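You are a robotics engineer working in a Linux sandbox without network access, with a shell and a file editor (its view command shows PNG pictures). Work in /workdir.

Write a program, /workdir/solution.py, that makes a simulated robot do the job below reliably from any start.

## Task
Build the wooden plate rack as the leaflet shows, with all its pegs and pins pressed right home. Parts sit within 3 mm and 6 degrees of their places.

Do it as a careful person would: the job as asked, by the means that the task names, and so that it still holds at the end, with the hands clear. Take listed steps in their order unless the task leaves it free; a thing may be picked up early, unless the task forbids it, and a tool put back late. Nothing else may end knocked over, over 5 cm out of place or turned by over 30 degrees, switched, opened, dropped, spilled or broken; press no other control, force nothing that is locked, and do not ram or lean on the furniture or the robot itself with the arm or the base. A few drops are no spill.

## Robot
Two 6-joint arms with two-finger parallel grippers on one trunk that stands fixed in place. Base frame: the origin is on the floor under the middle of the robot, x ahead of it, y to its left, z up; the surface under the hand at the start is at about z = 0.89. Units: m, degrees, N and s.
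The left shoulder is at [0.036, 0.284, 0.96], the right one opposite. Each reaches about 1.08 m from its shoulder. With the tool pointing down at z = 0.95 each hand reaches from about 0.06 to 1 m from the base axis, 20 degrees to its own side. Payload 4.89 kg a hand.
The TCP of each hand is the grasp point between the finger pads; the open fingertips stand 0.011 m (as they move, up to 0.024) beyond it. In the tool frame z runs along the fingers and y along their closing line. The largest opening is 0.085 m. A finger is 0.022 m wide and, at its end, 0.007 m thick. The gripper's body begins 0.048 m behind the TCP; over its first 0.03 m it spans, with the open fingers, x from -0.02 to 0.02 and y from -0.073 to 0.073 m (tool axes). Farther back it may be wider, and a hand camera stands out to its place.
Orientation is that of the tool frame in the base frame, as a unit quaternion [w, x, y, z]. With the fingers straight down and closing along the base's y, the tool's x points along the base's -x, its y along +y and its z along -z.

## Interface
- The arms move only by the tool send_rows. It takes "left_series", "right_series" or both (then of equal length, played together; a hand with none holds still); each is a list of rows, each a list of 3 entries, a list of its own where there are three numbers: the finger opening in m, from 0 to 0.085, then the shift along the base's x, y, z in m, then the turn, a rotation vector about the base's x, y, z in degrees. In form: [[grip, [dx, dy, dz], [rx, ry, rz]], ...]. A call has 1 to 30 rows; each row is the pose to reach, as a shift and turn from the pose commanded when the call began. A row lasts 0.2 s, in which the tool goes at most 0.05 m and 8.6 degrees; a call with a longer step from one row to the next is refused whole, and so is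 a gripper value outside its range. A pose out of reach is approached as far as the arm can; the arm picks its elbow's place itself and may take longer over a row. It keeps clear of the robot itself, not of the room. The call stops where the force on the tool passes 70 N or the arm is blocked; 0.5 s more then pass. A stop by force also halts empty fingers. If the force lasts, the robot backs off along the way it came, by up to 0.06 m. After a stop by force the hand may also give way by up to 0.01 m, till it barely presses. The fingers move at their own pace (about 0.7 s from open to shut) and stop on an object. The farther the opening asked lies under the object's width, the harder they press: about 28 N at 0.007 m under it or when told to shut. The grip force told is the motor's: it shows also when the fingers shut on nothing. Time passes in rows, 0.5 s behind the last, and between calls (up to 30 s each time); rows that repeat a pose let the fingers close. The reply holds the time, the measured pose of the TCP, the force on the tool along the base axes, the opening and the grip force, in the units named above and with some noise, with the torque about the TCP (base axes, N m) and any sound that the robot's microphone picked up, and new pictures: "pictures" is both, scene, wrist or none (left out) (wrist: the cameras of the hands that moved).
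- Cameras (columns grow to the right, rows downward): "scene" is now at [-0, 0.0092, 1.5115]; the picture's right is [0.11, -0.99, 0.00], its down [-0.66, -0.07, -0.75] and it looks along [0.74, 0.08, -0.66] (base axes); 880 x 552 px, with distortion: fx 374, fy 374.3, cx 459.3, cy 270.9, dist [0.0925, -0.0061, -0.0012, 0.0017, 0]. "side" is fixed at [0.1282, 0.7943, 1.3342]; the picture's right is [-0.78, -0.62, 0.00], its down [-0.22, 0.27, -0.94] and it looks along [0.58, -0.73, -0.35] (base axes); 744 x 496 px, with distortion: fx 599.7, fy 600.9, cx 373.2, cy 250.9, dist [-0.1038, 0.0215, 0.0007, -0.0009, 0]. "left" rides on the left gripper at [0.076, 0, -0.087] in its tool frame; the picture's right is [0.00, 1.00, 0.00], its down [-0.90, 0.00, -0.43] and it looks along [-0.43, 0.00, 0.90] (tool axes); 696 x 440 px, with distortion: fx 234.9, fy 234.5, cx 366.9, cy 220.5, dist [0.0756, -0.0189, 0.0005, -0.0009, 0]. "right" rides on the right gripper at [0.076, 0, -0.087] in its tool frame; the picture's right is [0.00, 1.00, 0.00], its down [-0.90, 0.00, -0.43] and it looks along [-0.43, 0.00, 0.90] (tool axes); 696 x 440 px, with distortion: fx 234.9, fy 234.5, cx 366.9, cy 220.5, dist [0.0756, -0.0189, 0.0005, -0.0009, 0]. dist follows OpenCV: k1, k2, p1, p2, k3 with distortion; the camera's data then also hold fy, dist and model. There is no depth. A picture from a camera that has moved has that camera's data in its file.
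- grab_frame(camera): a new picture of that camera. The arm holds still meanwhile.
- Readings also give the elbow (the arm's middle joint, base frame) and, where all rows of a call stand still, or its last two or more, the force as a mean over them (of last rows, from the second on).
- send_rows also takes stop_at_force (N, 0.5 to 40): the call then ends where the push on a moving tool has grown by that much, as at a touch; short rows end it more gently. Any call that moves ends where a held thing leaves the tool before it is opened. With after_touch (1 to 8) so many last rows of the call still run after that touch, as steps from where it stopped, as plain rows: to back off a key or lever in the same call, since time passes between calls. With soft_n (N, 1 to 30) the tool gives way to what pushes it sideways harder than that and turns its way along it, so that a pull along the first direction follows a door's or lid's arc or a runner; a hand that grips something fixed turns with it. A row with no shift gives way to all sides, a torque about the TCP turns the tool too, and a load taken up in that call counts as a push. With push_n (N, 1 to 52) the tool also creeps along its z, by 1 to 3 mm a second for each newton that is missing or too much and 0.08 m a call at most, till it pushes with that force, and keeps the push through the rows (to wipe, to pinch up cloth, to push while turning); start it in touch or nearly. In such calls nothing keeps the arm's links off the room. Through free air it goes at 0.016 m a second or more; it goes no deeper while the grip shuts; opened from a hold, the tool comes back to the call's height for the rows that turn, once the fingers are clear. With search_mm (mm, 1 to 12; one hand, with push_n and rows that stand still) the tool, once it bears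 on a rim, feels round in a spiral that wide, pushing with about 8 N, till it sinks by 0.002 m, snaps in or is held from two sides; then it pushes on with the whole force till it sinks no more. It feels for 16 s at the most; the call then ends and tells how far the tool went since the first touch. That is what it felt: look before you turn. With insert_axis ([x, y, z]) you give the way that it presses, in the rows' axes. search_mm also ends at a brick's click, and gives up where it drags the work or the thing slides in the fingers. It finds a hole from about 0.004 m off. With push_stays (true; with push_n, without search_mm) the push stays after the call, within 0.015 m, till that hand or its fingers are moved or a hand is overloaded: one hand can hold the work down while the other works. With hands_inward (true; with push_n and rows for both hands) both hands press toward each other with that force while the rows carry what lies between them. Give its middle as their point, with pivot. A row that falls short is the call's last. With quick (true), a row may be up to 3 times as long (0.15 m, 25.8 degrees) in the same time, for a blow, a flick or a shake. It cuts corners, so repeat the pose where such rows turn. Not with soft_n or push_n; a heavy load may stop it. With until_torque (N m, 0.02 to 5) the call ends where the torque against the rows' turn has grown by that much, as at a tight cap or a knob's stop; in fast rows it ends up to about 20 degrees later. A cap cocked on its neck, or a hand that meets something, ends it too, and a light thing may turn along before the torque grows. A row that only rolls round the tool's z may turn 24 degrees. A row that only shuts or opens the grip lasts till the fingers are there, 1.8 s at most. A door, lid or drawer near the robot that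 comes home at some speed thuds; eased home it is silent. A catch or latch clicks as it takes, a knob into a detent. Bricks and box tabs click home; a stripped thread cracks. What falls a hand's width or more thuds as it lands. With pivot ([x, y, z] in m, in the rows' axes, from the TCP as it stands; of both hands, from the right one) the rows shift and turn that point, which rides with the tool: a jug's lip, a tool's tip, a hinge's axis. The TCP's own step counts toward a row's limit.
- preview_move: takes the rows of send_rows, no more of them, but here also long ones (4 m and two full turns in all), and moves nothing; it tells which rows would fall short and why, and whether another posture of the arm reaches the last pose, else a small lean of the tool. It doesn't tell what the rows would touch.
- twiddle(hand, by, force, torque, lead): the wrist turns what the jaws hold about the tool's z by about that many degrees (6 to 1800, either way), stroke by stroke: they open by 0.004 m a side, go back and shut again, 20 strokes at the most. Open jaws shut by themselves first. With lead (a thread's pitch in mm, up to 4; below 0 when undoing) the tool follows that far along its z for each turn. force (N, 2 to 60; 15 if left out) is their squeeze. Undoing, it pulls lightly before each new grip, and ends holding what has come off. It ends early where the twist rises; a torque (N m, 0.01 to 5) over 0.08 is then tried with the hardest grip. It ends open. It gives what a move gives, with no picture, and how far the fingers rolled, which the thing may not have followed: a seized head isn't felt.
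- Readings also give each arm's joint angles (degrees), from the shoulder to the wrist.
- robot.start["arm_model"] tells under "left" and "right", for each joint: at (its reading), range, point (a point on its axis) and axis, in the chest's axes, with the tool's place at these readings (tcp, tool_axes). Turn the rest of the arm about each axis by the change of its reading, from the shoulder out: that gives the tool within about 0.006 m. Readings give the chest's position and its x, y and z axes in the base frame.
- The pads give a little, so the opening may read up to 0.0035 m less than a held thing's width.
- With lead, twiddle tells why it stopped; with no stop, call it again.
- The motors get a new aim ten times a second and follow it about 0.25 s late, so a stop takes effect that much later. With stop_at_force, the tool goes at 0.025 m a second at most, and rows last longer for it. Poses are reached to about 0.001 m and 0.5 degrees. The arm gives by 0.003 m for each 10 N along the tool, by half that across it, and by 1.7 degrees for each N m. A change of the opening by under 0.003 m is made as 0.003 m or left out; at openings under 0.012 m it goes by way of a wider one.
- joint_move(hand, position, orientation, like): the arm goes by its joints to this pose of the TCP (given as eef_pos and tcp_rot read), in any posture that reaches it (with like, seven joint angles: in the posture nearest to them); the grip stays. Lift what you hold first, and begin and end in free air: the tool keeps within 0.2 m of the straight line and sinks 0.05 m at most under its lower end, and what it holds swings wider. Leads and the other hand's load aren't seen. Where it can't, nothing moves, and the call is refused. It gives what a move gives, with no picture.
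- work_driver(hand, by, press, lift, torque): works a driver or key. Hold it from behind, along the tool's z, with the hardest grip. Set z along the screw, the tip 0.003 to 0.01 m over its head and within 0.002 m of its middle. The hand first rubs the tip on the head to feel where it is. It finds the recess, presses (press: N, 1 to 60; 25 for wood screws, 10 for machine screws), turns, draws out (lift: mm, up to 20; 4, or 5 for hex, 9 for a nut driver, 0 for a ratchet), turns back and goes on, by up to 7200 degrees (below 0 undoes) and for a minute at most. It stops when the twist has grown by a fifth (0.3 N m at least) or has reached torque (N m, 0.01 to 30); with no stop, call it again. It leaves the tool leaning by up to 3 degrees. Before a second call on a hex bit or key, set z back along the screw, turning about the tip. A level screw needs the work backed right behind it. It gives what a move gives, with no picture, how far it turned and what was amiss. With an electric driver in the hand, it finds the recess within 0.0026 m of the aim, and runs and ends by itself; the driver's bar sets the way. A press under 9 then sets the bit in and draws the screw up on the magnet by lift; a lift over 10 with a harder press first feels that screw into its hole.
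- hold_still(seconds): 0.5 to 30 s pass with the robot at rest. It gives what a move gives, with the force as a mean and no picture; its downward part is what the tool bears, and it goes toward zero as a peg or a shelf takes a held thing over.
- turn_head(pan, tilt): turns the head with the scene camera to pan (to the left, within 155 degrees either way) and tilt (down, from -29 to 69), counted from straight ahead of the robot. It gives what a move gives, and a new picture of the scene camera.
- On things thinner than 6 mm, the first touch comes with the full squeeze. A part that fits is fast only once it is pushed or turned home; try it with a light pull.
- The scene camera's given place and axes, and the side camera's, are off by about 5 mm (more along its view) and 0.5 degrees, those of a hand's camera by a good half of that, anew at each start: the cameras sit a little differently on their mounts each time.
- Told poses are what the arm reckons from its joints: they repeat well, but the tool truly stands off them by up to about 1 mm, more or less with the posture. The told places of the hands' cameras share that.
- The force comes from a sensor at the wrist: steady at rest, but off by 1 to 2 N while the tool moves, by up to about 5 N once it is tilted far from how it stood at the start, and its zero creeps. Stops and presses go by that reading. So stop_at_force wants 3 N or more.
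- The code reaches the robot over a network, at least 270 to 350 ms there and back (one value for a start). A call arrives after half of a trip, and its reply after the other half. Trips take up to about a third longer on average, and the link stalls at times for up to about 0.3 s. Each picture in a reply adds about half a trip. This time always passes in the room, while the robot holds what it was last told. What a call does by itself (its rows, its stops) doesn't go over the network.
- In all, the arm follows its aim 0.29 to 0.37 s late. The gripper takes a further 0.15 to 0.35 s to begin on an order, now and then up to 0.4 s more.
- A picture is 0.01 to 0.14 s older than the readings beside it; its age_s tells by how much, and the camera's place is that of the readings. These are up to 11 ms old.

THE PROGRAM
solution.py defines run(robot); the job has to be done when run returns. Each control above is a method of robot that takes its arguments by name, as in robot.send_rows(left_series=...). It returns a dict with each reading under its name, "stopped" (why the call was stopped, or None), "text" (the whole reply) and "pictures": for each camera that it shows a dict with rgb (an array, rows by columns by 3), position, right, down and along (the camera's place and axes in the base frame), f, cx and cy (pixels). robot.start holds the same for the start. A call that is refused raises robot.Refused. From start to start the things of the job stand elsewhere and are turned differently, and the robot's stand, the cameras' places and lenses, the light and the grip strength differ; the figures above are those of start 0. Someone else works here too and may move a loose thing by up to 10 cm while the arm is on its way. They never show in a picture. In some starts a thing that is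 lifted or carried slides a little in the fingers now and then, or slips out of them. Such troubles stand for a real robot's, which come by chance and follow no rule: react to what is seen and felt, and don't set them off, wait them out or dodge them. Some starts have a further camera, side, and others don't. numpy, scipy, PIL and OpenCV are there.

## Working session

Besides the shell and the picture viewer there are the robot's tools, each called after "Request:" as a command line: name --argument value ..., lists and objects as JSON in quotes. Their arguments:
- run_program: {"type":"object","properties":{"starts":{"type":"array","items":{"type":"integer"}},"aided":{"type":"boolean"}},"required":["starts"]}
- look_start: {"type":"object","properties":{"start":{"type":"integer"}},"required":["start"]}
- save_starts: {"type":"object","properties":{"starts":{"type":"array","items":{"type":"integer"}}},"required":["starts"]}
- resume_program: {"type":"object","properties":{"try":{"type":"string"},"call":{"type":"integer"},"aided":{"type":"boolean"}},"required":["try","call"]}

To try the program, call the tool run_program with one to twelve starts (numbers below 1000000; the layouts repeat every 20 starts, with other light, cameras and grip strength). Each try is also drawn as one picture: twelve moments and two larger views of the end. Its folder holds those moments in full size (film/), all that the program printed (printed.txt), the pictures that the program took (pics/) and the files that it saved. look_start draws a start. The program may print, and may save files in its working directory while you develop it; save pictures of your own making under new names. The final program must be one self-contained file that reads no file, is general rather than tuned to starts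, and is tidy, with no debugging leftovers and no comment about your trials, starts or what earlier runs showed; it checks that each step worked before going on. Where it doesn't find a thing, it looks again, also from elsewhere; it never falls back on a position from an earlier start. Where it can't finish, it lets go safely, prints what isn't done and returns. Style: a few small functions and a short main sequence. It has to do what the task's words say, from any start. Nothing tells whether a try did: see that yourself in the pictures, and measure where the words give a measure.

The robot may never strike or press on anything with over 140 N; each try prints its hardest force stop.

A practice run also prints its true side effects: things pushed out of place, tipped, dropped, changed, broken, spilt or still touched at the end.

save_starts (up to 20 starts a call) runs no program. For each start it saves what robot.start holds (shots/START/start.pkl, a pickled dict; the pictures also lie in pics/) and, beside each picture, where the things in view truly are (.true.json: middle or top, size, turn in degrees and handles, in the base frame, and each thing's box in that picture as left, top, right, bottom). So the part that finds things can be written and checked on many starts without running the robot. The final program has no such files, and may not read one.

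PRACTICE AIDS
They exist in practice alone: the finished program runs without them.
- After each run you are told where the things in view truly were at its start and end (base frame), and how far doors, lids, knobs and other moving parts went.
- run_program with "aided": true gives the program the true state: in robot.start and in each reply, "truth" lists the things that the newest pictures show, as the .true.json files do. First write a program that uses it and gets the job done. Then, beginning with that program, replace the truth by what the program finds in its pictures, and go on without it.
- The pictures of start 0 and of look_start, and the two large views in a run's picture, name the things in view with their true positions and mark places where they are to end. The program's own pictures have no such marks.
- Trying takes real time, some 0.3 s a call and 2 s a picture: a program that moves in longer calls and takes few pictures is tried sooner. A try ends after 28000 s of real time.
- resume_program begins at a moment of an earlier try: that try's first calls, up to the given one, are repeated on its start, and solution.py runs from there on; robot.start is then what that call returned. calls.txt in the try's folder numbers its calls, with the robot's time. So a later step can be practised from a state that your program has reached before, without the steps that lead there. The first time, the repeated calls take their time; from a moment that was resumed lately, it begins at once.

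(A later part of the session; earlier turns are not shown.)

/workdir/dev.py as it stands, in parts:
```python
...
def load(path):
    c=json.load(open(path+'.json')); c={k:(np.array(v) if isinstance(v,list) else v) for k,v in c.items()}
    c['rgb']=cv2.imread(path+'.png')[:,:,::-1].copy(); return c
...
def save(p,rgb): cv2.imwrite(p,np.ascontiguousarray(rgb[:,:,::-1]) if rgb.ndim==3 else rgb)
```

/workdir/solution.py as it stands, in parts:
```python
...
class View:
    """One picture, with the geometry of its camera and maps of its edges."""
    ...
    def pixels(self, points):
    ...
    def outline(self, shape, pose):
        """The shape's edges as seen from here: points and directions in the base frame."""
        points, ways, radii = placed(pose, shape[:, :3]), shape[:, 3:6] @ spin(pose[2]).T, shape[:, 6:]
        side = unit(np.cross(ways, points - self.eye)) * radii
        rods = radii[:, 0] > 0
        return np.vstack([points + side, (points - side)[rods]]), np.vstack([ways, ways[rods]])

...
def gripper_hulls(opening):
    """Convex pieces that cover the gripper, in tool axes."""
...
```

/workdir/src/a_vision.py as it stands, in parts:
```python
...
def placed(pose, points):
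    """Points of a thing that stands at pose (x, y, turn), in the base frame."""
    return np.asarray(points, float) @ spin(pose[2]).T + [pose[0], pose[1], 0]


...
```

```bash
cd /workdir && cat src/b_hand.py src/c_job.py
```

```text
class Trouble(Exception):
    """A step did not work out."""


def pointing_down(yaw, lean=0.0):
    """Tool axes with the fingers down, the camera on the near side at yaw 0; lean tips the fingers forward."""
    return Rotation.from_euler("ZY", [yaw, np.pi - lean]).as_matrix()


def facing(yaw):
    """Of a yaw and its opposite, the one that keeps the hand's camera on the robot's side."""
    return (yaw + np.pi / 2) % np.pi - np.pi / 2


def fingertip(opening):
    return 0.0232 - 0.0122 * (opening / 0.085) ** 2.4


def gripper_hulls(opening):
    """Convex pieces that cover the gripper, in tool axes."""
    pad, tip = opening / 2 - 0.0005, fingertip(opening) + 0.002
    finger = [(0.012, pad, tip), (0.012, pad + 0.009, tip), (0.012, pad, tip - 0.04), (0.014, pad + 0.016, tip - 0.03)]
    links = [(0.018, pad + 0.002, tip - 0.045), (0.014, pad + 0.03, tip - 0.045), (0.021, 0.006, -0.075), (0.021, 0.075, -0.075)]
    hulls = [[(a * x, b * y, z) for x, y, z in piece for a in (-1, 1)] for piece in (finger, links) for b in (-1, 1)]
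    hulls.append([(x, y, z) for y in (-0.035, 0.035) for x, z in ((-0.02, -0.06), (0.021, -0.06), (0.038, -0.078), (0, -0.08))])
    return [np.array(h) for h in hulls]


class Hand:
    def __init__(self, robot, side):
        self.robot, self.side, self.mount, self.grip = robot, side, np.zeros(6), 0.085
        self.shoulder = np.add(robot.start["arm_model"][side]["point"][0], robot.start["chest position"])
        self.note(robot.start)

    def note(self, reply):
        self.reply, self.stopped = reply, reply["stopped"]
        self.at, self.force = np.array(reply[self.side + "_eef_pos"]), np.array(reply[self.side + "_ft_force"])
        self.axes = Rotation.from_quat(np.roll(reply[self.side + "_tcp_rot"], -1)).as_matrix()
        self.opening = reply[self.side + "_gripper_width"]
        self.yaw = np.arctan2(-self.axes[0, 1], self.axes[1, 1])
        if self.stopped or 'heard' in reply['text']: log('   note', self.side, (self.stopped or '')[:110], [l for l in reply['text'].split('\n') if l.startswith(('heard', 'the '))], mm(self.at), self.opening, reply['time_s'])  #DEV

    def room(self, place):
        """How much farther out than this place the hand could go, pointing down."""
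        rise = place[2] + 0.242 - self.shoulder[2]
        return np.hypot(np.sqrt(0.817 ** 2 - rise ** 2) + 0.1, 0.138) - np.linalg.norm((place - self.shoulder)[:2])

    def within_reach(self, place):
        place = np.array(place, float)
        return place + min(0, self.room(place) - 0.015) * unit((place - self.shoulder) * [1, 1, 0])

    def send(self, rows, **options):
        """Plays rows of (shift, turn) from the present pose, in as many calls as they need."""
        for i in range(0, len(rows), 20):
            shift, turn = rows[i - 1] if i else (0, np.eye(3))
            series = [[self.grip, (s - shift).tolist(), Rotation.from_matrix(t @ turn.T).as_rotvec(degrees=True).tolist()]
                      for s, t in rows[i:i + 20]]
            self.note(self.robot.send_rows(**{self.side + "_series": series}, **options))
            if self.stopped:
                break

    def move(self, *places, yaw=None, grip=None, step=0.04, rest=1, **options):
        """Goes through the places in straight lines, turning to yaw on the longest level leg."""
        self.grip = self.grip if grip is None else grip
        path = np.array([self.at, *(places or [self.at])], float) - self.at
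        legs = np.diff(path, axis=0)
        level = np.argmax(np.linalg.norm(legs[:, :2], axis=1) + 0.001 * path[1:, 2])
        turn = 0 if yaw is None else yaw - self.yaw
        upright = np.zeros(3) if yaw is None else Rotation.from_matrix(pointing_down(self.yaw) @ self.axes.T).as_rotvec()
        rows = []
        for i, leg in enumerate(legs):
            n = int(np.ceil(max(0.1, np.linalg.norm(leg) / step, (abs(turn) + np.linalg.norm(upright)) / 0.14 * (i == level))))
            for f in np.arange(1, n + 1) / n:
                done = np.clip(i + f - level, 0, 1)
                rows.append((path[i] + f * leg, spin(done * turn) @ Rotation.from_rotvec(done * upright).as_matrix()))
        self.send(rows + rows[-1:] * rest, **options)

    def travel(self, place, height, **options):
        """Up to the height, across, and down to the place."""
        height = max(height, place[2])
        self.move(self.within_reach([*self.at[:2], max(height, self.at[2])]), self.within_reach([*place[:2], height]), self.within_reach(place), **options)

    def unload(self):
        """Takes back the give of the arm after a push."""
        self.send([(self.force[2] / 2100 * UP, np.eye(3))] * 2)

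    def look(self):
        picture = self.robot.grab_frame(camera=self.side)["pictures"][self.side]
        view = View(picture, self.mount, [h @ self.axes.T + self.at for h in gripper_hulls(self.opening)])
        record(self, view)  #DEV
        return view


def hole_sightings(view, board):
    """Where the picture shows the middle of each hole: rows of the hole's place on the board and its pixel."""
    board, _ = refine([view], BOARD, board, 0.016, 0.06, 0.004, 0.001)
    found = []
    for u, v, radius in HOLES[:16]:
        pose, score = refine([view], ring(0, 0, BOARD_TOP, radius, 24), placed(board, [u, v, 0]), 0.006, finest=0.00007)
        if score > 0.35:
            found.append([u, v, BOARD_TOP, *view.pixels(pose + BOARD_TOP * UP)])
    return np.array(found).reshape(-1, 5)


def fit_mount(views, board):
    """How the camera truly sits on its mount, the board's pose and the remaining error in pixels."""
    def errors(x):
        for view in views:
            view.remount(x[:6])
        gaps = [np.column_stack(v.pixels(placed(x[6:], s[:, :3]))) - s[:, 3:] for v, s in zip(views, seen)]
        return np.r_[np.vstack(gaps).ravel(), x[:3] * 50, x[3:6] * 30]

    x = np.r_[np.zeros(6), board]
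    for _ in range(2):
        seen = [hole_sightings(view, x[6:]) for view in views]
        if min(len(s) for s in seen) < 6:
            return x[:6], x[6:], np.inf
        x = least_squares(errors, x, loss="soft_l1", f_scale=0.3, x_scale=0.001).x
        left = errors(x)[:-6]
    log('calib',[len(s) for s in seen],mm(x[:3]),np.degrees(x[3:6]).round(2),mm(x[6:8]),np.degrees(x[8]).round(2),np.percentile(abs(left),[50,90]).round(2))  #DEV
    return x[:6], x[6:], np.percentile(abs(left), 90)


from collections import namedtuple
Kind = namedtuple("Kind", "name shape height width bite opening twist tips push")
LONG_PEG = Kind("long peg", LONG, 0.115, 0.012, 0.012, 0.04, 0, 0.0, 32)
SHORT_PEG = Kind("short peg", SHORT, 0.070, 0.012, 0.012, 0.04, 0, 0.0, 32)
STEEL_HOOP = Kind("hoop", HOOP, 0.1145, 0.008, 0.010, 0.04, np.pi / 2, 0.0, 10)
SPOON_POT = Kind("spoon pot", POT, 0.095, 0.055, 0.012, 0.085, 0, 0.048, 10)
GREEN_PIN = Kind("green-tipped pin", PIN, 0.104, 0.018, 0.016, 0.04, 0, 0.0, 32)
DEPTH = 0.016
CLEAR = BOARD_TOP - DEPTH + 0.115 + 0.014
PARK = {"left": (0.40, 0.50, 1.2), "right": (0.38, -0.42, 1.2)}
TRAYS = {"left": (-0.077, 0.149, -0.107, 0.107), "right": (-0.077, 0.149, -0.167, 0.107)}


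class Job:
    def __init__(self, robot):
        self.robot = robot
        self.hands = {side: Hand(robot, side) for side in PARK}
        self.fitted = []

    def park(self, hand):
        hand.travel(PARK[hand.side], 1.1, yaw=0)

    def survey(self):
        for hand in self.hands.values():
            self.park(hand)
        scene = View(self.robot.turn_head(pan=0, tilt=47)["pictures"]["scene"])
        self.board = search([scene], BOARD, (0.6, 0.03, 0), (0.25, 0.3), np.pi, 0.008, 20, coarse=BOARD[::3], finest=0.001)[0][0]
        self.kits = {side: search([scene], kit, (0.6, y, 0), (0.2, 0.22), 0.4, 0.007, 8, coarse=kit[::4], finest=0.001)[0][0]
                     for side, kit, y in (("left", KIT_L, 0.38), ("right", KIT_R, -0.3))}

    def calibrate(self, hand):
        TAG[0] = 'calib'
        for _ in range(3):
            views = []
            for yaw, z in ((-1.3, 1.08), (0, 1.055), (1.3, 1.08), (0, 1.11)):
                hand.travel([*self.board[:2], z], 1.055, yaw=yaw)
                views.append(hand.look())
            self.board = search(views[-1:], BOARD, self.board, 0.11, np.pi, 0.006, 10, coarse=BOARD[::3], finest=0.001)[0][0]
            hand.mount, board, error = fit_mount(views, self.board)
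            if error < 0.6:
                self.board = board
                return
        raise Trouble("calib")

    def plan(self):
        a, b = sorted((-0.162, 0.064), key=lambda u: self.hands["right"].room(placed(self.board, [u, 0, 1.1])))
        steps = [(LONG_PEG, "left", p, (u, v)) for p, (u, v) in zip([GRID[i] for i in (2, 1, 0, 5, 4, 3)], [(u, v) for u in (-0.125, -0.087, -0.049) for v in (-0.045, 0.045)])]
        steps += [(SHORT_PEG, "right", p, (u, v)) for p, (u, v) in zip(GRID[:4], [(u, v) for u in (-0.011, 0.027) for v in (0.045, -0.045)])]
        steps += [(STEEL_HOOP, "left", (0.1135, 0), (a, 0)), (STEEL_HOOP, "right", (0.1135, 0.005), (b, 0))]
        steps += [(SPOON_POT, "right", (0.1015, -0.13), (0.129, 0.034))]
        steps += [(GREEN_PIN, "right", p, (u, -0.052)) for p, u in zip(GRID[4:], (0.103, 0.153))]
        return steps

    def shortfall(self, board, steps):
        return max(0.012 - self.hands[side].room(placed(board, [*seat, CLEAR + kind.height - kind.bite])) for kind, side, _, seat in steps)

    def tray_gap(self, board):
        gap = np.inf
        for side, (x0, x1, y0, y1) in TRAYS.items():
            kit = self.kits[side]
            p = (placed(board, BOARD_EDGE[:, :3]) - [*kit[:2], 0]) @ spin(kit[2])
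            gap = min(gap, np.max([x0 - p[:, 0], p[:, 0] - x1, y0 - p[:, 1], p[:, 1] - y1], axis=0).min())
        return gap

    def draw_board(self, steps):
        for _ in range(3):
            if self.shortfall(self.board, steps) < 0.004:
                return
            gap = min(0.03, self.tray_gap(self.board)) - 0.002
            shifts = sorted(((x, y, 0) for x in np.arange(0, -0.2, -0.005) for y in np.arange(-0.15, 0.15, 0.005)), key=np.linalg.norm)
            shift = next(np.array(s) for s in shifts if self.shortfall(self.board + s, steps) < -0.005
                         and all(self.tray_gap(self.board + f * np.array(s)) > gap for f in (0.25, 0.5, 0.75, 1)))
            hand = max(self.hands.values(), key=lambda h: h.room(placed(self.board, [0.129, 0.07, 1])))
            self.only(hand)
            wall = placed(self.board, [0.129, 0.0702, BOARD_TOP - 0.011 + fingertip(0.025)])
            hand.travel(wall + 0.12 * UP, 1.06, yaw=facing(self.board[2]), grip=0.032)
            self.track(hand)
            wall = placed(self.board, [0.129, 0.0702, wall[2]])
            hand.move(wall + 0.03 * UP, yaw=facing(self.board[2]))
            hand.move(wall, stop_at_force=6)
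            hand.move(grip=0.0)
            log('drag', hand.side, mm(shift), 'w', hand.opening)
            hand.move(hand.at + shift, step=0.008)
            log(' force', hand.force, hand.reply[hand.side + '_ft_torque'])
            hand.move(grip=0.032)
            self.board = self.board + shift
            hand.travel([*self.board[:2], 1.1], 1.06, yaw=0)
            self.track(hand)

    def only(self, hand):
        for other in self.hands.values():
            if other is not hand and np.linalg.norm(other.at - PARK[other.side]) > 0.02:
                self.park(other)

    def track(self, hand):
        view = hand.look()
        rings = [ring(u, v, BOARD_TOP, r, 16 if r < 0.01 else 30) for u, v, r in HOLES
                 if not any(abs(u - s[0]) < 0.002 and (k is STEEL_HOOP or abs(v - s[1]) < 0.002) for k, s in self.fitted)]
        flat = np.vstack([BOARD_EDGE] + rings)
        whole = np.vstack([flat] + [shifted(k.shape[::2], *s, BOARD_TOP - DEPTH - TRAY_FLOOR) for k, s in self.fitted])
        fits = search([view], whole, self.board, 0.11, 0.5, 0.006, 6, coarse=whole[::3]) + [refine([view], whole, self.board, 0.004, 0.02, finest=0.0005)]
        best, score = max(fits, key=lambda f: f[1])
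        pose, fine = refine([view], flat, best, 0.002, 0.01)
        moved = np.linalg.norm(pose[:2] - self.board[:2]) + 0.15 * abs(pose[2] - self.board[2])
        log('  board', mm(pose[:2] - self.board[:2]), np.degrees(pose[2] - self.board[2]).round(2), '%.2f %.2f' % (score, fine), 'alt %.2f' % max([f[1] for f in fits if np.linalg.norm(f[0][:2] - best[:2]) > 0.01] + [0]), 'MOVED' if moved > 0.005 else '')
        self.board = pose
        return moved

    def pick(self, hand, kind, spot):
        kit = self.kits[hand.side]
        pose = np.array([*placed(kit, [*spot, 0])[:2], kit[2]])
        top = TRAY_FLOOR + kind.height
        for attempt in range(3):
            views, yaw = [], pose[2] + kind.twist
            for turn in (-1.3, 0):
                TAG[0] = 'pick ' + kind.name
                hand.travel([*pose[:2], 1.08], 1.08, yaw=yaw + turn, grip=max(0.06, kind.opening))
                views.append(hand.look())
            found, score = refine(views, kind.shape, pose, 0.03, 0.15 if kind.twist else 0)
            each = [scores([v], kind.shape, found, np.zeros((1, 3)), [0], 0)[0, 0] for v in views]
            off = np.linalg.norm(found[:2] - pose[:2])
            log(kind.name, mm(found[:2]), np.degrees(found[2]).round(1), 'off', mm(off), np.round(each, 2))
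            if min(each) < 0.15:
                found, score = search(views[-1:], kind.shape, pose, 0.12, 0.5 if kind.twist else 0, 0.003)[0]
                log('  WIDE', mm(found[:2]), round(score, 2))
                pose = found
                continue
            pose = found
            break
        else:
            raise Trouble("cannot find " + kind.name)
        if kind is not SPOON_POT:
            kit[:2] += pose[:2] - placed(kit, [*spot, 0])[:2]
        yaw = pose[2] + kind.twist
        hand.move([*pose[:2], top + 0.03], yaw=yaw, grip=kind.opening)
        hand.move([*pose[:2], top - kind.bite], yaw=yaw, step=0.005, stop_at_force=6)
        hand.move(grip=0.0)
        if abs(hand.opening - kind.width) > 0.004:
            raise Trouble("grip failed %f" % hand.opening)
        tip = (np.array([*pose[:2], TRAY_FLOOR]) - hand.at) @ hand.axes * [1, 0, 1]
        hand.move(hand.at + 0.025 * UP, step=0.007, rest=0)
        hand.move(hand.within_reach([*hand.at[:2], CLEAR + tip[2]]))
        TAG[0] = 'held ' + kind.name
        hand.look()
        return tip

    def insert(self, hand, kind, seat, tip):
        for _ in range(4):
            if abs(hand.opening - kind.width) > 0.004:
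                raise Trouble("lost " + kind.name)
            yaw = facing(self.board[2] + kind.twist)
            hand.travel(placed(self.board, [*seat, CLEAR + tip[2]]), 0, yaw=yaw)
            TAG[0] = 'over ' + kind.name
            if self.track(hand) < 0.005:
                break
        if abs(hand.opening - kind.width) > 0.004:
            raise Trouble("lost " + kind.name)
        yaw = self.board[2] + kind.twist + np.pi * round((yaw - self.board[2] - kind.twist) / np.pi)
        rim = placed(self.board, [*seat, BOARD_TOP]) - pointing_down(yaw) @ tip
        hand.move(rim + 0.025 * UP, yaw=yaw, step=0.02)
        hand.move(rim + 0.012 * UP, yaw=yaw, step=0.005, stop_at_force=6)
        TAG[0] = 'near ' + kind.name
        hand.look()
        aim = placed(self.board, [*seat, BOARD_TOP]) - hand.axes @ tip
        hand.move(aim - 0.02 * UP, step=0.003, stop_at_force=9)
        depth = rim[2] - hand.at[2]
        log('  in', mm(depth), 'xy', mm(hand.at[:2] - aim[:2]), hand.force)
        if depth < 0.003:
            hand.move(aim + 0.002 * UP)
            hand.move(rest=2, push_n=12, search_mm=5)
            depth = rim[2] - hand.at[2]
            log('  SEARCH', mm(depth), 'xy', mm(hand.at[:2] - aim[:2]), hand.force)
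            TAG[0] = 'searched ' + kind.name
            hand.look()
            if depth < 0.003:
                raise Trouble("no hole")
        if kind.push > 20:
            hand.move(hand.at - (DEPTH + 0.008 - depth) * UP, step=0.003, stop_at_force=15)
            log('  pushed', mm(rim[2] - hand.at[2]), hand.force)
        hand.unload()
        hand.move(grip=min(0.085, kind.width + 0.016))

    def press(self, hand, kind, seat):
        home = placed(self.board, [*seat, BOARD_TOP - DEPTH + kind.height + fingertip(kind.tips)])
        hand.move([*hand.at[:2], home[2] + 0.022])
        hand.move(home + 0.02 * UP, grip=kind.tips, rest=4)
        hand.move(home - 0.008 * UP, step=0.004, rest=0, stop_at_force=4)
        touch = hand.at[2] - home[2]
        if not hand.stopped:
            raise Trouble("nothing to press")
        hand.move(rest=8, push_n=kind.push)
        proud = hand.at[2] - home[2]
        log('  press', mm(touch), mm(proud), hand.force)
        hand.unload()
        if proud > 0.002:
            raise Trouble("not home")
        self.fitted.append((kind, seat))


def run(robot):
    job = Job(robot)
    try:
        job.survey()
        for side in ("right", "left"):
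            job.only(job.hands[side])
            job.calibrate(job.hands[side])
        steps = job.plan()
        job.draw_board(steps)
        for kind, side, spot, seat in steps:
            hand = job.hands[side]
            job.only(hand)
            tip = job.pick(hand, kind, spot)
            job.insert(hand, kind, seat, tip)
            job.press(hand, kind, seat)
        log('DONE')
    except Trouble as e:
        log('TROUBLE', e)
        robot.hold_still(seconds=3)
        robot.grab_frame(camera='scene')
        for hand in job.hands.values():
            hand.look()
    for hand in job.hands.values():
        job.park(hand)
    robot.grab_frame(camera='scene')
```

```bash
cd /workdir && ls runs; for s in 0 2 3 4; do echo "== $s"; cat runs/006_start$s/printed.txt | cut -c1-170 | grep -v "^   note" | tail -45; done; nproc
```

```text
002_start0
003_start0
004_start0
005_start1
006_start0
006_start2
006_start3
006_start4
== 0
  board [0.0, 0.0] 0.04 0.40 0.40 alt 0.23 
  in 12.8 xy [0.0, 0.1] [-0.6 -0.7 -3.8]
  pushed 16.0 [-1.  -0.3 11.6]
  press -0.6 -1.2 [ 0.  -0.6 31.6]
short peg [659.5, -133.5] 0.0 off 13.1 [0.55 0.47]
  board [1.2, -0.1] -0.17 0.35 0.38 alt 0.20 
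  in 11.6 xy [-0.1, 0.2] [-0.1  0.5 -1.5]
  pushed 15.5 [-0.8  0.3 -4.8]
  press 1.0 -0.5 [-0.9 -0.4 32.5]
short peg [659.8, -198.8] 0.0 off 0.8 [0.6  0.49]
  board [0.4, -0.2] 0.0 0.32 0.31 alt 0.20 
  in 11.6 xy [-0.1, 0.0] [-0.9  0.5  0.1]
  pushed 16.3 [0.1 0.7 0.3]
  press -0.1 -0.5 [-1.1 -0.5 32.2]
short peg [659.9, -265.1] 0.0 off 0.3 [0.6  0.55]
  board [-0.5, 0.7] 0.0 0.31 0.37 alt 0.17 
  in 1.4 xy [0.4, 0.2] [0.5 0.1 0.7]
  SEARCH 11.6 xy [-1.1, -0.5] [0.6 0.2 1.9]
  pushed 15.0 [ 0.2 -0.2 -5.4]
  press 1.0 -0.4 [-0.8 -0.2 32.7]
short peg [736.4, -132.8] 0.0 off 0.6 [0.53 0.41]
  board [0.3, 0.1] 0.07 0.26 0.29 alt 0.16 
  in 12.1 xy [-0.1, -0.4] [-1.1  0.5 -0.5]
  pushed 16.5 [-3.  -0.6 12.3]
  press 0.1 -0.5 [-0.8 -0.2 32.5]
hoop [779.3, 437.3] -8.6 off 6.6 [0.23 0.38]
  board [-1.6, -0.4] 0.2 0.43 0.48 alt 0.19 
  in 0.4 xy [-0.1, -0.2] [-0.5  0.6  0.7]
  SEARCH 16.8 xy [0.7, 2.2] [-0.8  0.   0.6]
  press -1.3 -1.7 [-0.7  0.9 10.1]
hoop [806.9, -193.7] -5.6 off 4.5 [0.2  0.36]
  board [1.3, -0.5] -0.18 0.43 0.46 alt 0.22 
  in 0.7 xy [0.4, 0.1] [-1.   0.3  0.5]
  SEARCH 19.1 xy [4.1, 3.4] [-0.6 -1.1  7. ]
  press -0.3 -0.4 [-0.2  0.1  9. ]
spoon pot [782.9, -326.6] 0.0 off 12.2 [0.57 0.58]
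  board [-0.3, 1.2] 0.03 0.19 0.36 alt 0.11 
  in 15.9 xy [0.2, 0.5] [-2.  -0.7  7.3]
  press 0.7 0.4 [-0.9 -0.3  7.3]
green-tipped pin [728.1, -184.2] 0.0 off 14.9 [0.29 0.2 ]
  board [1.0, 0.1] -0.27 0.19 0.31 alt 0.10 
  in 0.7 xy [-0.1, -0.2] [0.  0.8 0.7]
  SEARCH 4.7 xy [4.0, -1.2] [0.3 2.4 6.6]
  pushed 10.7 [-0.2  0.7  0. ]
TROUBLE nothing to press
== 2
  in 12.2 xy [0.2, 0.7] [-0.9  1.  -0.2]
  pushed 16.5 [-3.1  1.4 13.5]
  press 0.8 0.2 [-2.5  0.3 31.4]
short peg [609.2, -350.8] -0.6 off 1.0 [0.46 0.41]
  board [-0.5, -0.3] -0.13 0.32 0.39 alt 0.16 
  in 11.7 xy [-0.3, 0.4] [0.2 1.  0.6]
  pushed 16.7 [-1.   0.5  2.9]
  press 0.6 0.1 [-0.1 -0.6 31.7]
short peg [609.4, -416.7] -0.6 off 0.9 [0.46 0.42]
  board [0.6, -0.3] 0.08 0.30 0.41 alt 0.12 
  in 1.4 xy [-0.3, 0.7] [0.5 0.6 1.5]
  SEARCH 11.8 xy [0.4, 0.8] [-0.9  1.5  1.7]
  pushed 16.4 [0.2 0.6 1.7]
  press 0.4 0.2 [-2.9  0.  32.2]
short peg [686.2, -284.7] -0.6 off 1.8 [0.44 0.37]
  board [-0.7, 0.5] 0.07 0.30 0.40 alt 0.13 
  in 12.3 xy [0.0, 0.4] [-0.8  2.1 -0.2]
  pushed 16.6 [-0.5  0.6  2.3]
  press 0.7 0.2 [-0.8  0.2 33.8]
hoop [737.6, 263.4] -19.9 off 3.7 [0.22 0.4 ]
  board [0.2, 0.9] 0.33 0.42 0.48 alt 0.20 
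  in -0.1 xy [-0.0, 0.5] [ 0.3 -0.8  0. ]
  SEARCH 16.8 xy [0.3, -3.1] [-0.5 -0.1  1.2]
  press -0.2 -0.6 [-0.8 -0.3 10.5]
hoop [756.8, -345.2] -5.2 off 4.0 [0.2  0.38]
  board [-0.0, -1.3] -0.38 0.37 0.46 alt 0.17 
  in 16.5 xy [0.0, 0.7] [-1.4  2.1  8.2]
  press -0.1 -0.4 [-0.7  0.2  9.7]
spoon pot [734.6, -478.0] -0.6 off 9.0 [0.49 0.51]
  board [0.6, -1.0] -0.15 0.17 0.32 alt 0.07 
  in 11.3 xy [-0.1, -0.1] [-0.3  0.3  2.6]
  press 1.5 1.2 [-1.3  0.8  9.4]
green-tipped pin [678.6, -338.5] -0.6 off 11.4 [0.25 0.15]
  board [-1.1, 0.5] 0.03 0.21 0.37 alt 0.09 
  in 0.0 xy [0.6, 0.8] [-0.6  0.9  2.7]
  SEARCH 4.6 xy [-0.1, -5.3] [-0.3  1.8  8.7]
  pushed 18.3 [-0.2  0.4  0.5]
  press 10.8 0.4 [-0.7  0.5 32.9]
green-tipped pin [667.0, -398.6] -0.6 off 12.4 [0.09 0.08]
  WIDE [583.4, -315.2] 0.21
green-tipped pin [572.7, -330.8] -0.6 off 18.9 [ 0.31 -0.07]
  WIDE [706.0, -254.9] 0.19
green-tipped pin [716.3, -240.6] -0.6 off 17.6 [0.1  0.18]
  WIDE [614.2, -270.2] 0.29
TROUBLE cannot find green-tipped pin
== 3
  press 0.5 -0.1 [-1.   0.1 32.9]
short peg [608.6, -299.0] 0.0 off 0.6 [0.52 0.45]
  board [-0.1, 0.0] -0.13 0.31 0.39 alt 0.15 
  in 1.3 xy [0.0, 0.1] [-0.4 -0.4  0.5]
  SEARCH 12.0 xy [-0.2, 0.2] [-0.1  0.2  0.7]
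  pushed 16.7 [-0.9 -0.1  0.6]
  press 0.5 -0.2 [-1.  -0.8 32.1]
short peg [608.8, -364.7] 0.0 off 0.3 [0.52 0.47]
  board [0.0, 0.3] 0.13 0.30 0.41 alt 0.12 
  in 1.6 xy [0.1, -0.3] [ 0.5 -0.1  0.6]
  SEARCH 12.2 xy [-0.4, -0.1] [ 0.1 -0.2  0.4]
  pushed 16.8 [-0.6 -0.6  0.8]
  press 0.4 -0.2 [-1.4 -0.6 32.3]
short peg [686.2, -232.3] 0.0 off 0.6 [0.47 0.41]
  board [0.3, -0.1] -0.09 0.30 0.42 alt 0.12 
  in 1.0 xy [-0.1, -0.1] [-0.8 -0.3  0.9]
  SEARCH 11.9 xy [-1.1, -0.4] [0.6 0.3 1. ]
  pushed 16.4 [-0.9  0.3  0.4]
  press 0.4 -0.2 [-0.2 -1.  32.6]
hoop [728.0, 362.1] 2.0 off 3.8 [0.18 0.36]
  board [-0.8, 0.2] -0.44 0.36 0.43 alt 0.18 
  in 0.2 xy [0.8, 0.2] [-0.8  0.4  1.2]
  SEARCH 17.1 xy [1.2, -2.4] [-0.3  0.   0.8]
  press 0.1 -0.4 [-0.2 -0.3  9.4]
hoop [760.8, -293.8] 0.5 off 0.6 [0.23 0.34]
  board [0.6, 0.1] 0.45 0.38 0.46 alt 0.18 
  in 1.5 xy [0.1, -0.4] [ 0.  -0.6 -1.1]
  SEARCH 16.4 xy [0.9, -0.9] [-0.2 -0.8  0.7]
  press -0.1 -0.5 [-0.3 -1.6  9.8]
spoon pot [748.0, -426.8] 0.0 off 2.2 [0.54 0.48]
  board [-0.3, 0.8] 0.31 0.16 0.32 alt 0.07 
  in 15.7 xy [0.4, -0.8] [-0.3 -0.5  0.5]
  press 1.3 0.4 [-1.1  0.3 12.4]
green-tipped pin [685.6, -298.5] 0.0 off 0.4 [0.35 0.36]
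  board [0.1, -0.8] -0.31 0.22 0.35 alt 0.10 
  in 1.5 xy [0.4, 0.3] [-0.3 -0.3 -0.8]
  SEARCH 11.8 xy [0.6, -0.4] [-0.5 -0.2  0.2]
  pushed 16.6 [ 0.3 -0.6 -0.1]
  press 0.6 0.3 [-2.3 -0.8 31.6]
green-tipped pin [685.1, -364.3] 0.0 off 0.5 [0.39 0.39]
  board [-0.1, -0.6] -0.26 0.17 0.28 alt 0.09 
  in 11.9 xy [0.6, 0.0] [ 0.3 -0.8 -2.3]
  pushed 15.1 [ 0.4 -0.7 -6. ]
  press 1.0 0.2 [-2.1 -0.8 33.2]
DONE
== 4
  press 0.4 -0.1 [ 0.1  0.4 31.2]
long peg [601.7, 312.9] -3.8 off 1.9 [0.41 0.46]
  board [-0.4, -0.2] -0.09 0.39 0.39 alt 0.20 
  in 11.9 xy [0.3, 0.3] [-0.4 -0.2 -1.6]
  pushed 16.3 [-0.1 -0.1  0.9]
  press 0.5 -0.3 [-0.4  0.  32.3]
long peg [606.5, 378.7] -3.8 off 0.4 [0.43 0.49]
  board [0.4, 0.2] 0.04 0.35 0.40 alt 0.20 
  in 11.7 xy [0.2, 0.4] [ 0.5 -0.6 -0.7]
  pushed 16.0 [-0.6  0.2  1.3]
  press 0.5 0.1 [-1.3 -0.1 32.6]
long peg [612.0, 444.3] -3.8 off 1.2 [0.45 0.48]
  board [-0.7, 0.0] -0.0 0.38 0.44 alt 0.19 
  in 12.0 xy [0.0, 0.4] [ 0.5 -0.6 -0.7]
  pushed 16.5 [-1.5  1.6 14.2]
  press 0.4 -0.2 [-0.5  0.7 33.1]
short peg [558.2, -182.4] 0.6 off 23.0 [0.55 0.5 ]
  board [2.1, 1.6] 0.39 0.32 0.34 alt 0.20 
  in 1.3 xy [0.3, -1.2] [ 0.  -0.8  0.9]
  SEARCH 11.9 xy [-0.4, -0.9] [ 0.7 -0.8  2. ]
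  pushed 16.2 [ 0.5 -0.7  1.4]
  press 0.5 -0.1 [ 0.2 -0.9 31.2]
short peg [558.3, -248.6] 0.6 off 0.7 [0.53 0.48]
  board [-0.1, 0.3] 0.09 0.29 0.28 alt 0.19 
  in 0.3 xy [0.0, 0.1] [ 0.4 -0.7  1.1]
  SEARCH 12.0 xy [0.8, -1.5] [-0.4 -0.7  0.7]
  pushed 16.4 [-0.4 -0.4  0.4]
  press 0.4 -0.2 [-1.2 -0.7 32.4]
short peg [558.1, -314.4] 0.6 off 0.9 [0.54 0.48]
  board [-0.2, -0.1] -0.19 0.29 0.32 alt 0.17 
  in 0.4 xy [0.3, -0.0] [-0.6 -1.3  0.7]
  SEARCH 12.2 xy [-0.1, -0.3] [-0.8 -0.4  1.7]
  pushed 16.7 [ 0.2 -0.3  1.9]
  press 0.6 -0.2 [-0.4 -0.4 31.3]
short peg [635.6, -182.0] 0.6 off 2.0 [0.46 0.38]
  board [0.2, -0.3] 0.19 0.25 0.25 alt 0.16 
  in 0.7 xy [0.6, 0.2] [-0.3 -0.6  0.7]
  SEARCH 12.2 xy [0.2, -0.3] [ 0.1 -0.5  1.7]
  pushed 16.6 [-0.2 -0.8  1.1]
  press 0.4 -0.0 [-1.5 -0.6 32.9]
hoop [678.0, 374.6] -10.8 off 4.6 [0.19 0.38]
  board [-1.6, -0.9] -0.34 0.41 0.46 alt 0.19 
  in 0.5 xy [0.2, -0.1] [0.7 0.3 0. ]
  SEARCH 2.6 xy [0.1, -5.8] [0.8 3.  9.9]
TROUBLE no hole
2
```

```bash
cd /workdir && cat sheet.py dev.py; python3 - <<'E'
import pickle,glob
R=pickle.load(open('runs/006_start0/rec.pkl','rb'))
fs=sorted(f for f in glob.glob('runs/006_start0/pics/*.png') if 'left' in f or 'right' in f)
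print(len(R),len(fs))
print(fs[:5])
for i,r in enumerate(R):
    if 'hoop' in r['tag']: print(i,r['tag'],r['side'],r['t'])
E
ls runs/006_start0 ; ls runs/006_start0/pics | head -20
```

```text
import sys,glob,cv2,numpy as np
def sheet(fs,out,cols=3,scale=0.9,crop=None):
    ims=[]
    for f in fs:
        im=cv2.imread(f)
        if 'left' in f or 'right' in f: im=im[::-1,::-1]
        if crop: im=im[crop[0]:crop[1],crop[2]:crop[3]]
        im=cv2.resize(np.ascontiguousarray(im),None,fx=scale,fy=scale,interpolation=cv2.INTER_CUBIC if scale>1 else cv2.INTER_AREA)
        cv2.putText(im,f.split('/')[-1][:-4],(4,16),0,0.55,(0,255,255),1);ims.append(im)
    h=max(i.shape[0] for i in ims);w=max(i.shape[1] for i in ims)
    ims=[cv2.copyMakeBorder(i,0,h-i.shape[0],0,w-i.shape[1],0) for i in ims]
    while len(ims)%cols: ims.append(ims[0]*0)
    cv2.imwrite(out,np.vstack([np.hstack(ims[i:i+cols]) for i in range(0,len(ims),cols)]))
import json,pickle,numpy as np,cv2
def load(path):
    c=json.load(open(path+'.json')); c={k:(np.array(v) if isinstance(v,list) else v) for k,v in c.items()}
    c['rgb']=cv2.imread(path+'.png')[:,:,::-1].copy(); return c
def K(c): return np.array([[c['f'],0,c['cx']],[0,c.get('fy',c['f']),c['cy']],[0,0,1]])
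def R(c): return np.array([c['right'],c['down'],c['along']])
def rays(c,uv):
    p=cv2.undistortPoints(np.array(uv,float).reshape(-1,1,2),K(c),np.array(c['dist'],float)).reshape(-1,2)
    d=np.c_[p,np.ones(len(p))]@R(c); return d/np.linalg.norm(d,axis=1)[:,None]
def proj(c,P):
    P=np.array(P,float).reshape(-1,3); q=(P-c['position'])@R(c).T
    return cv2.projectPoints(q,np.zeros(3),np.zeros(3),K(c),np.array(c['dist'],float))[0].reshape(-1,2)
def onz(c,uv,z):
    d=rays(c,uv); return c['position']+d*((z-c['position'][2])/d[:,2])[:,None]
def tri(obs):
    A=np.zeros((3,3));b=np.zeros(3)
    for c,uv in obs:
        d=rays(c,[uv])[0];M=np.eye(3)-np.outer(d,d);A+=M;b+=M@c['position']
    return np.linalg.solve(A,b)
def ortho(c,x0,x1,y0,y1,z,res=0.0005):
    xs=np.arange(x1,x0,-res);ys=np.arange(y1,y0,-res)
    X,Y=np.meshgrid(xs,ys,indexing='ij')
    uv=proj(c,np.c_[X.ravel(),Y.ravel(),np.full(X.size,z)]).reshape(*X.shape,2).astype(np.float32)
    return cv2.remap(c['rgb'],uv[...,0],uv[...,1],cv2.INTER_CUBIC)
def save(p,rgb): cv2.imwrite(p,np.ascontiguousarray(rgb[:,:,::-1]) if rgb.ndim==3 else rgb)
88 90
['runs/006_start0/pics/000_left.png', 'runs/006_start0/pics/000_right.png', 'runs/006_start0/pics/007_right.png', 'runs/006_start0/pics/009_right.png', 'runs/006_start0/pics/012_right.png']
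63 pick hoop left 550.7
64 pick hoop left 554.6
65 held hoop left 565.0
66 over hoop left 569.1
67 near hoop left 573.8
68 searched hoop left 583.5
69 pick hoop right 607.0
70 pick hoop right 610.9
71 held hoop right 621.3
72 over hoop right 625.6
73 near hoop right 630.3
74 searched hoop right 652.9
calls.txt
film
film.png
pics
printed.txt
rec.pkl
solution.py
000_left.json
000_left.png
000_right.json
000_right.png
000_scene.json
000_scene.png
000_side.json
000_side.png
004_scene.json
004_scene.png
007_right.json
007_right.png
009_right.json
009_right.png
012_right.json
012_right.png
014_right.json
014_right.png
018_left.json
018_left.png
```

```bash
cd /workdir && cat > rv.py <<'E'
import pickle,glob,numpy as np,cv2
from dev import load,save
import solution as S
def recs(run):
    R=pickle.load(open(f'runs/{run}/rec.pkl','rb'))
    fs=sorted((f for f in glob.glob(f'runs/{run}/pics/*.png') if ('left' in f or 'right' in f) and '/000_' not in f), key=lambda f:int(f.split('/')[-1].split('_')[0]))
    out=[];j=0
    for r in R:
        while True:
            import json
            c=json.load(open(fs[j][:-4]+'.json'))
            j+=1
            if np.allclose(c['position'],r['position'],atol=2e-4): break
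        r['file']=fs[j-1]; out.append(r)
    return out
def view(r,mount=None):
    return S.View(load(r['file'][:-4]), r['mount'] if mount is None else mount,[h@r['axes'].T+r['at'] for h in S.gripper_hulls(r['opening'])])
def draw(v,items,scale=2,rot=True,crop=None):
    im=cv2.resize(v.picture['rgb'],None,fx=scale,fy=scale,interpolation=cv2.INTER_CUBIC)
    for shape,pose,col in items:
        p,w=v.outline(shape,np.array(pose,float)); u,vv=v.pixels(p)
        for a,b in zip(u,vv): cv2.circle(im,(int((a+.5)*scale),int((b+.5)*scale)),1,col,-1)
    if rot: im=np.ascontiguousarray(im[::-1,::-1])
    if crop: im=im[crop[0]:crop[1],crop[2]:crop[3]]
    return im
E
python3 - <<'E'
from rv import *
R=recs('006_start0')
ims=[draw(view(R[i]),[(S.HOOP,p,(255,0,0))],scale=1.4) for i,p in ((63,(.7793,.4373,-.15)),(64,(.7793,.4373,-.15)),(69,(.8069,-.1937,-.098)),(70,(.8069,-.1937,-.098)))]
save('v/a.png',np.vstack([np.hstack(ims[:2]),np.hstack(ims[2:])]))
E
python3 -c "
import json
for t in json.load(open('/workdir/shots/0/pics/000_scene.true.json')): print(t)" 2>/dev/null | cut -c1-300 | head -30; ls shots/0 shots/0/pics
```

```text
time_s
things
shots/0:
pics
start.pkl

shots/0/pics:
000_left.json
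000_left.png
000_left.true.json
000_right.json
000_right.png
000_right.true.json
000_scene.json
000_scene.png
000_scene.true.json
000_side.json
000_side.png
000_side.true.json
```

View /workdir/v/a.png

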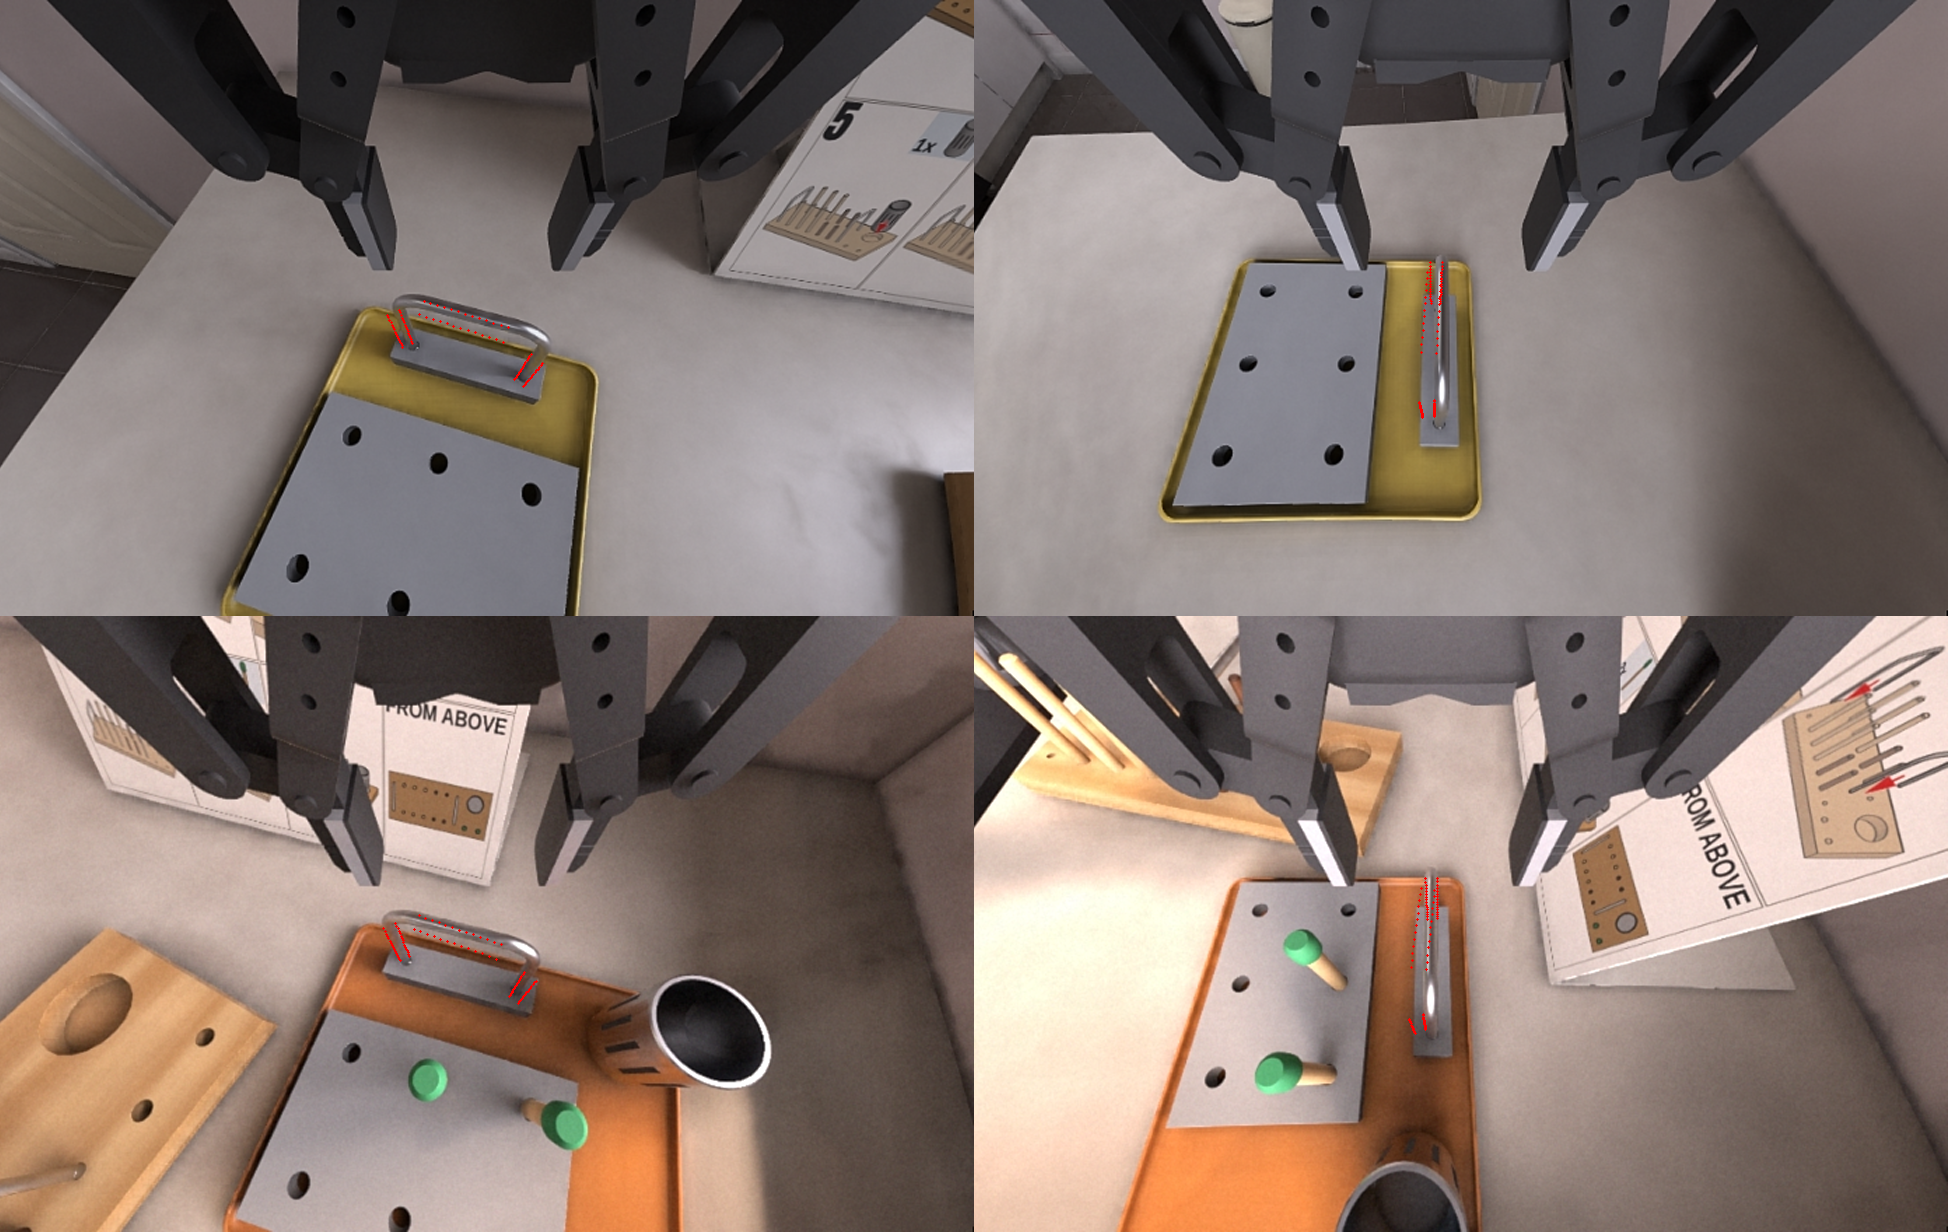

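```bash
cd /workdir && python3 -c "
import json
for t in json.load(open('/workdir/shots/0/pics/000_scene.true.json'))['things']: print(t)" | cut -c1-260; tail -30 runs/006_start0/calls.txt | cut -c1-200
```

```text
{'name': 'plate rack board', 'centre': [0.68, 0.107, 0.902], 'size': [0.36, 0.16, 0.025], 'yaw': -13.0, 'tilt': 0, 'foot_top_z': [0.89, 0.915], 'box': [385, 224, 501, 341]}
{'name': 'steel hoop', 'centre': [0.785, 0.433, 0.952], 'size': [0.008, 0.1, 0.115], 'yaw': -6.0, 'tilt': 0, 'foot_top_z': [0.894, 1.009], 'box': [309, 206, 352, 240]}
{'name': 'steel hoop', 'centre': [0.81, -0.195, 0.951], 'size': [0.008, 0.1, 0.115], 'yaw': 0.0, 'tilt': 0, 'foot_top_z': [0.894, 1.009], 'box': [552, 213, 598, 246]}
{'name': 'steel spoon pot', 'centre': [0.798, -0.33, 0.941], 'size': [0.056, 0.056, 0.095], 'yaw': -90.0, 'tilt': 0, 'foot_top_z': [0.894, 0.989], 'box': [614, 220, 650, 264]}
{'name': 'long peg', 'centre': [0.64, 0.514, 0.951], 'size': [0.012, 0.012, 0.115], 'yaw': -96.0, 'tilt': 0, 'foot_top_z': [0.894, 1.009], 'box': [263, 238, 283, 274]}
{'name': 'long peg', 'centre': [0.633, 0.448, 0.951], 'size': [0.012, 0.012, 0.115], 'yaw': -96.0, 'tilt': 0, 'foot_top_z': [0.894, 1.009], 'box': [291, 241, 309, 278]}
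{'name': 'long peg', 'centre': [0.627, 0.382, 0.951], 'size': [0.012, 0.012, 0.115], 'yaw': -96.0, 'tilt': 0, 'foot_top_z': [0.894, 1.009], 'box': [319, 244, 335, 281]}
{'name': 'long peg', 'centre': [0.717, 0.506, 0.951], 'size': [0.012, 0.012, 0.115], 'yaw': -96.0, 'tilt': 0, 'foot_top_z': [0.894, 1.009], 'box': [282, 218, 296, 243]}
{'name': 'long peg', 'centre': [0.71, 0.44, 0.951], 'size': [0.012, 0.012, 0.115], 'yaw': -96.0, 'tilt': 0, 'foot_top_z': [0.894, 1.009], 'box': [308, 222, 322, 258]}
{'name': 'long peg', 'centre': [0.703, 0.375, 0.951], 'size': [0.012, 0.012, 0.115], 'yaw': -96.0, 'tilt': 0, 'foot_top_z': [0.894, 1.009], 'box': [335, 225, 349, 261]}
{'name': 'short peg', 'centre': [0.658, -0.134, 0.929], 'size': [0.012, 0.012, 0.07], 'yaw': -90.0, 'tilt': 0, 'foot_top_z': [0.894, 0.964], 'box': [548, 265, 558, 287]}
{'name': 'short peg', 'centre': [0.658, -0.2, 0.929], 'size': [0.012, 0.012, 0.07], 'yaw': -90.0, 'tilt': 0, 'foot_top_z': [0.894, 0.964], 'box': [578, 268, 589, 289]}
{'name': 'short peg', 'centre': [0.658, -0.266, 0.929], 'size': [0.012, 0.012, 0.07], 'yaw': -90.0, 'tilt': 0, 'foot_top_z': [0.894, 0.964], 'box': [608, 269, 620, 291]}
{'name': 'short peg', 'centre': [0.735, -0.134, 0.929], 'size': [0.012, 0.012, 0.07], 'yaw': -90.0, 'tilt': 0, 'foot_top_z': [0.894, 0.964], 'box': [546, 245, 555, 265]}
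{'name': 'green-tipped pin', 'centre': [0.735, -0.2, 0.946], 'size': [0.018, 0.018, 0.104], 'yaw': -90.0, 'tilt': 0, 'foot_top_z': [0.894, 0.998], 'box': [573, 234, 588, 268]}
{'name': 'green-tipped pin', 'centre': [0.735, -0.266, 0.946], 'size': [0.018, 0.018, 0.104], 'yaw': -90.0, 'tilt': 0, 'foot_top_z': [0.894, 0.998], 'box': [602, 235, 619, 269]}
361 719.9 s send_rows
362 720.2 s grab_frame
363 722.3 s send_rows
364 725.4 s send_rows
365 727.0 s send_rows
366 728.7 s send_rows
367 730.3 s send_rows
368 730.6 s grab_frame
369 733.3 s send_rows
370 733.6 s grab_frame
371 736.5 s send_rows
372 738.2 s send_rows
373 738.5 s grab_frame
374 741.0 s send_rows
375 742.2 s send_rows
376 759.9 s send_rows
377 760.2 s grab_frame
378 762.4 s send_rows
379 763.7 s send_rows
380 765.3 s send_rows
381 766.8 s send_rows
382 768.6 s send_rows
383 771.1 s send_rows
384 774.9 s hold_still
385 775.2 s grab_frame
386 775.7 s grab_frame
387 776.1 s grab_frame
388 778.0 s send_rows
389 782.8 s send_rows
390 783.1 s grab_frame
```

```bash
cd /workdir && python3 - <<'E'
from rv import *
R=recs('006_start3')
for i,r in enumerate(R):
    if r['tag'].startswith('pick'): print(i,r['tag'],r['side'],r['at'].round(4),end=' | ')
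def ortho(v,pose,z,x0,x1,y0,y1,res=0.00025):
    xs=np.arange(x1,x0,-res);ys=np.arange(y1,y0,-res)
    X,Y=np.meshgrid(xs,ys,indexing='ij')
    P=S.placed(pose,np.stack([X,Y,np.full(X.shape,z)],-1))
    u,w=v.pixels(P)
    im=cv2.remap(v.picture['rgb'],u.astype(np.float32),w.astype(np.float32),cv2.INTER_CUBIC)
    for x in np.arange(np.ceil(x0*50),x1*50)/50:
        r=int((x1-x)/res); cv2.line(im,(0,r),(12,r),(255,0,0),1); cv2.putText(im,'%d'%round(x*1e3),(14,r+4),0,0.4,(255,0,0))
    for y in np.arange(np.ceil(y0*50),y1*50)/50:
        c=int((y1-y)/res); cv2.line(im,(c,0),(c,12),(255,0,0),1); cv2.putText(im,'%d'%round(y*1e3),(c-10,24),0,0.4,(255,0,0))
    return im
idx=[i for i,r in enumerate(R) if r['tag']=='pick hoop' and r['side']=='right']
ims=[ortho(view(R[i]),(0.6473,-0.2988,0),0.909,-0.09,0.16,-0.18,0.12,0.0003) for i in idx]
save('v/a.png',np.hstack(ims))
E
```

```text
10 pick long peg left [0.5847 0.2656 1.0798] | 11 pick long peg left [0.5846 0.2661 1.0802] | 15 pick long peg left [0.5806 0.3367 1.0771] | 16 pick long peg left [0.581  0.3365 1.0804] | 20 pick long peg left [0.5701 0.402  1.0778] | 21 pick long peg left [0.5705 0.4021 1.0799] | 25 pick long peg left [0.6668 0.284  1.0783] | 26 pick long peg left [0.668  0.2835 1.08  ] | 30 pick long peg left [0.6572 0.3489 1.0777] | 31 pick long peg left [0.657  0.348  1.0796] | 35 pick long peg left [0.646  0.4138 1.078 ] | 36 pick long peg left [0.6469 0.4138 1.0805] | 41 pick short peg right [ 0.6087 -0.2405  1.0803] | 42 pick short peg right [ 0.6087 -0.2407  1.0797] | 47 pick short peg right [ 0.6089 -0.2997  1.0796] | 48 pick short peg right [ 0.6087 -0.2995  1.0796] | 53 pick short peg right [ 0.6084 -0.3651  1.0791] | 54 pick short peg right [ 0.6081 -0.3648  1.0797] | 59 pick short peg right [ 0.686  -0.2324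  1.0799] | 60 pick short peg right [ 0.6857 -0.2323  1.08  ] | 65 pick hoop left [0.7305 0.36   1.0799] | 66 pick hoop left [0.7315 0.36   1.0803] | 71 pick hoop right [ 0.7614 -0.2926  1.0796] | 72 pick hoop right [ 0.7613 -0.2938  1.0807] | 77 pick spoon pot right [ 0.7489 -0.4283  1.0791] | 78 pick spoon pot right [ 0.7486 -0.4289  1.0802] | 82 pick green-tipped pin right [ 0.6857 -0.2991  1.08  ] | 83 pick green-tipped pin right [ 0.6856 -0.299   1.0802] | 88 pick green-tipped pin right [ 0.6857 -0.3644  1.079 ] | 89 pick green-tipped pin right [ 0.6858 -0.3645  1.0809] | 
```

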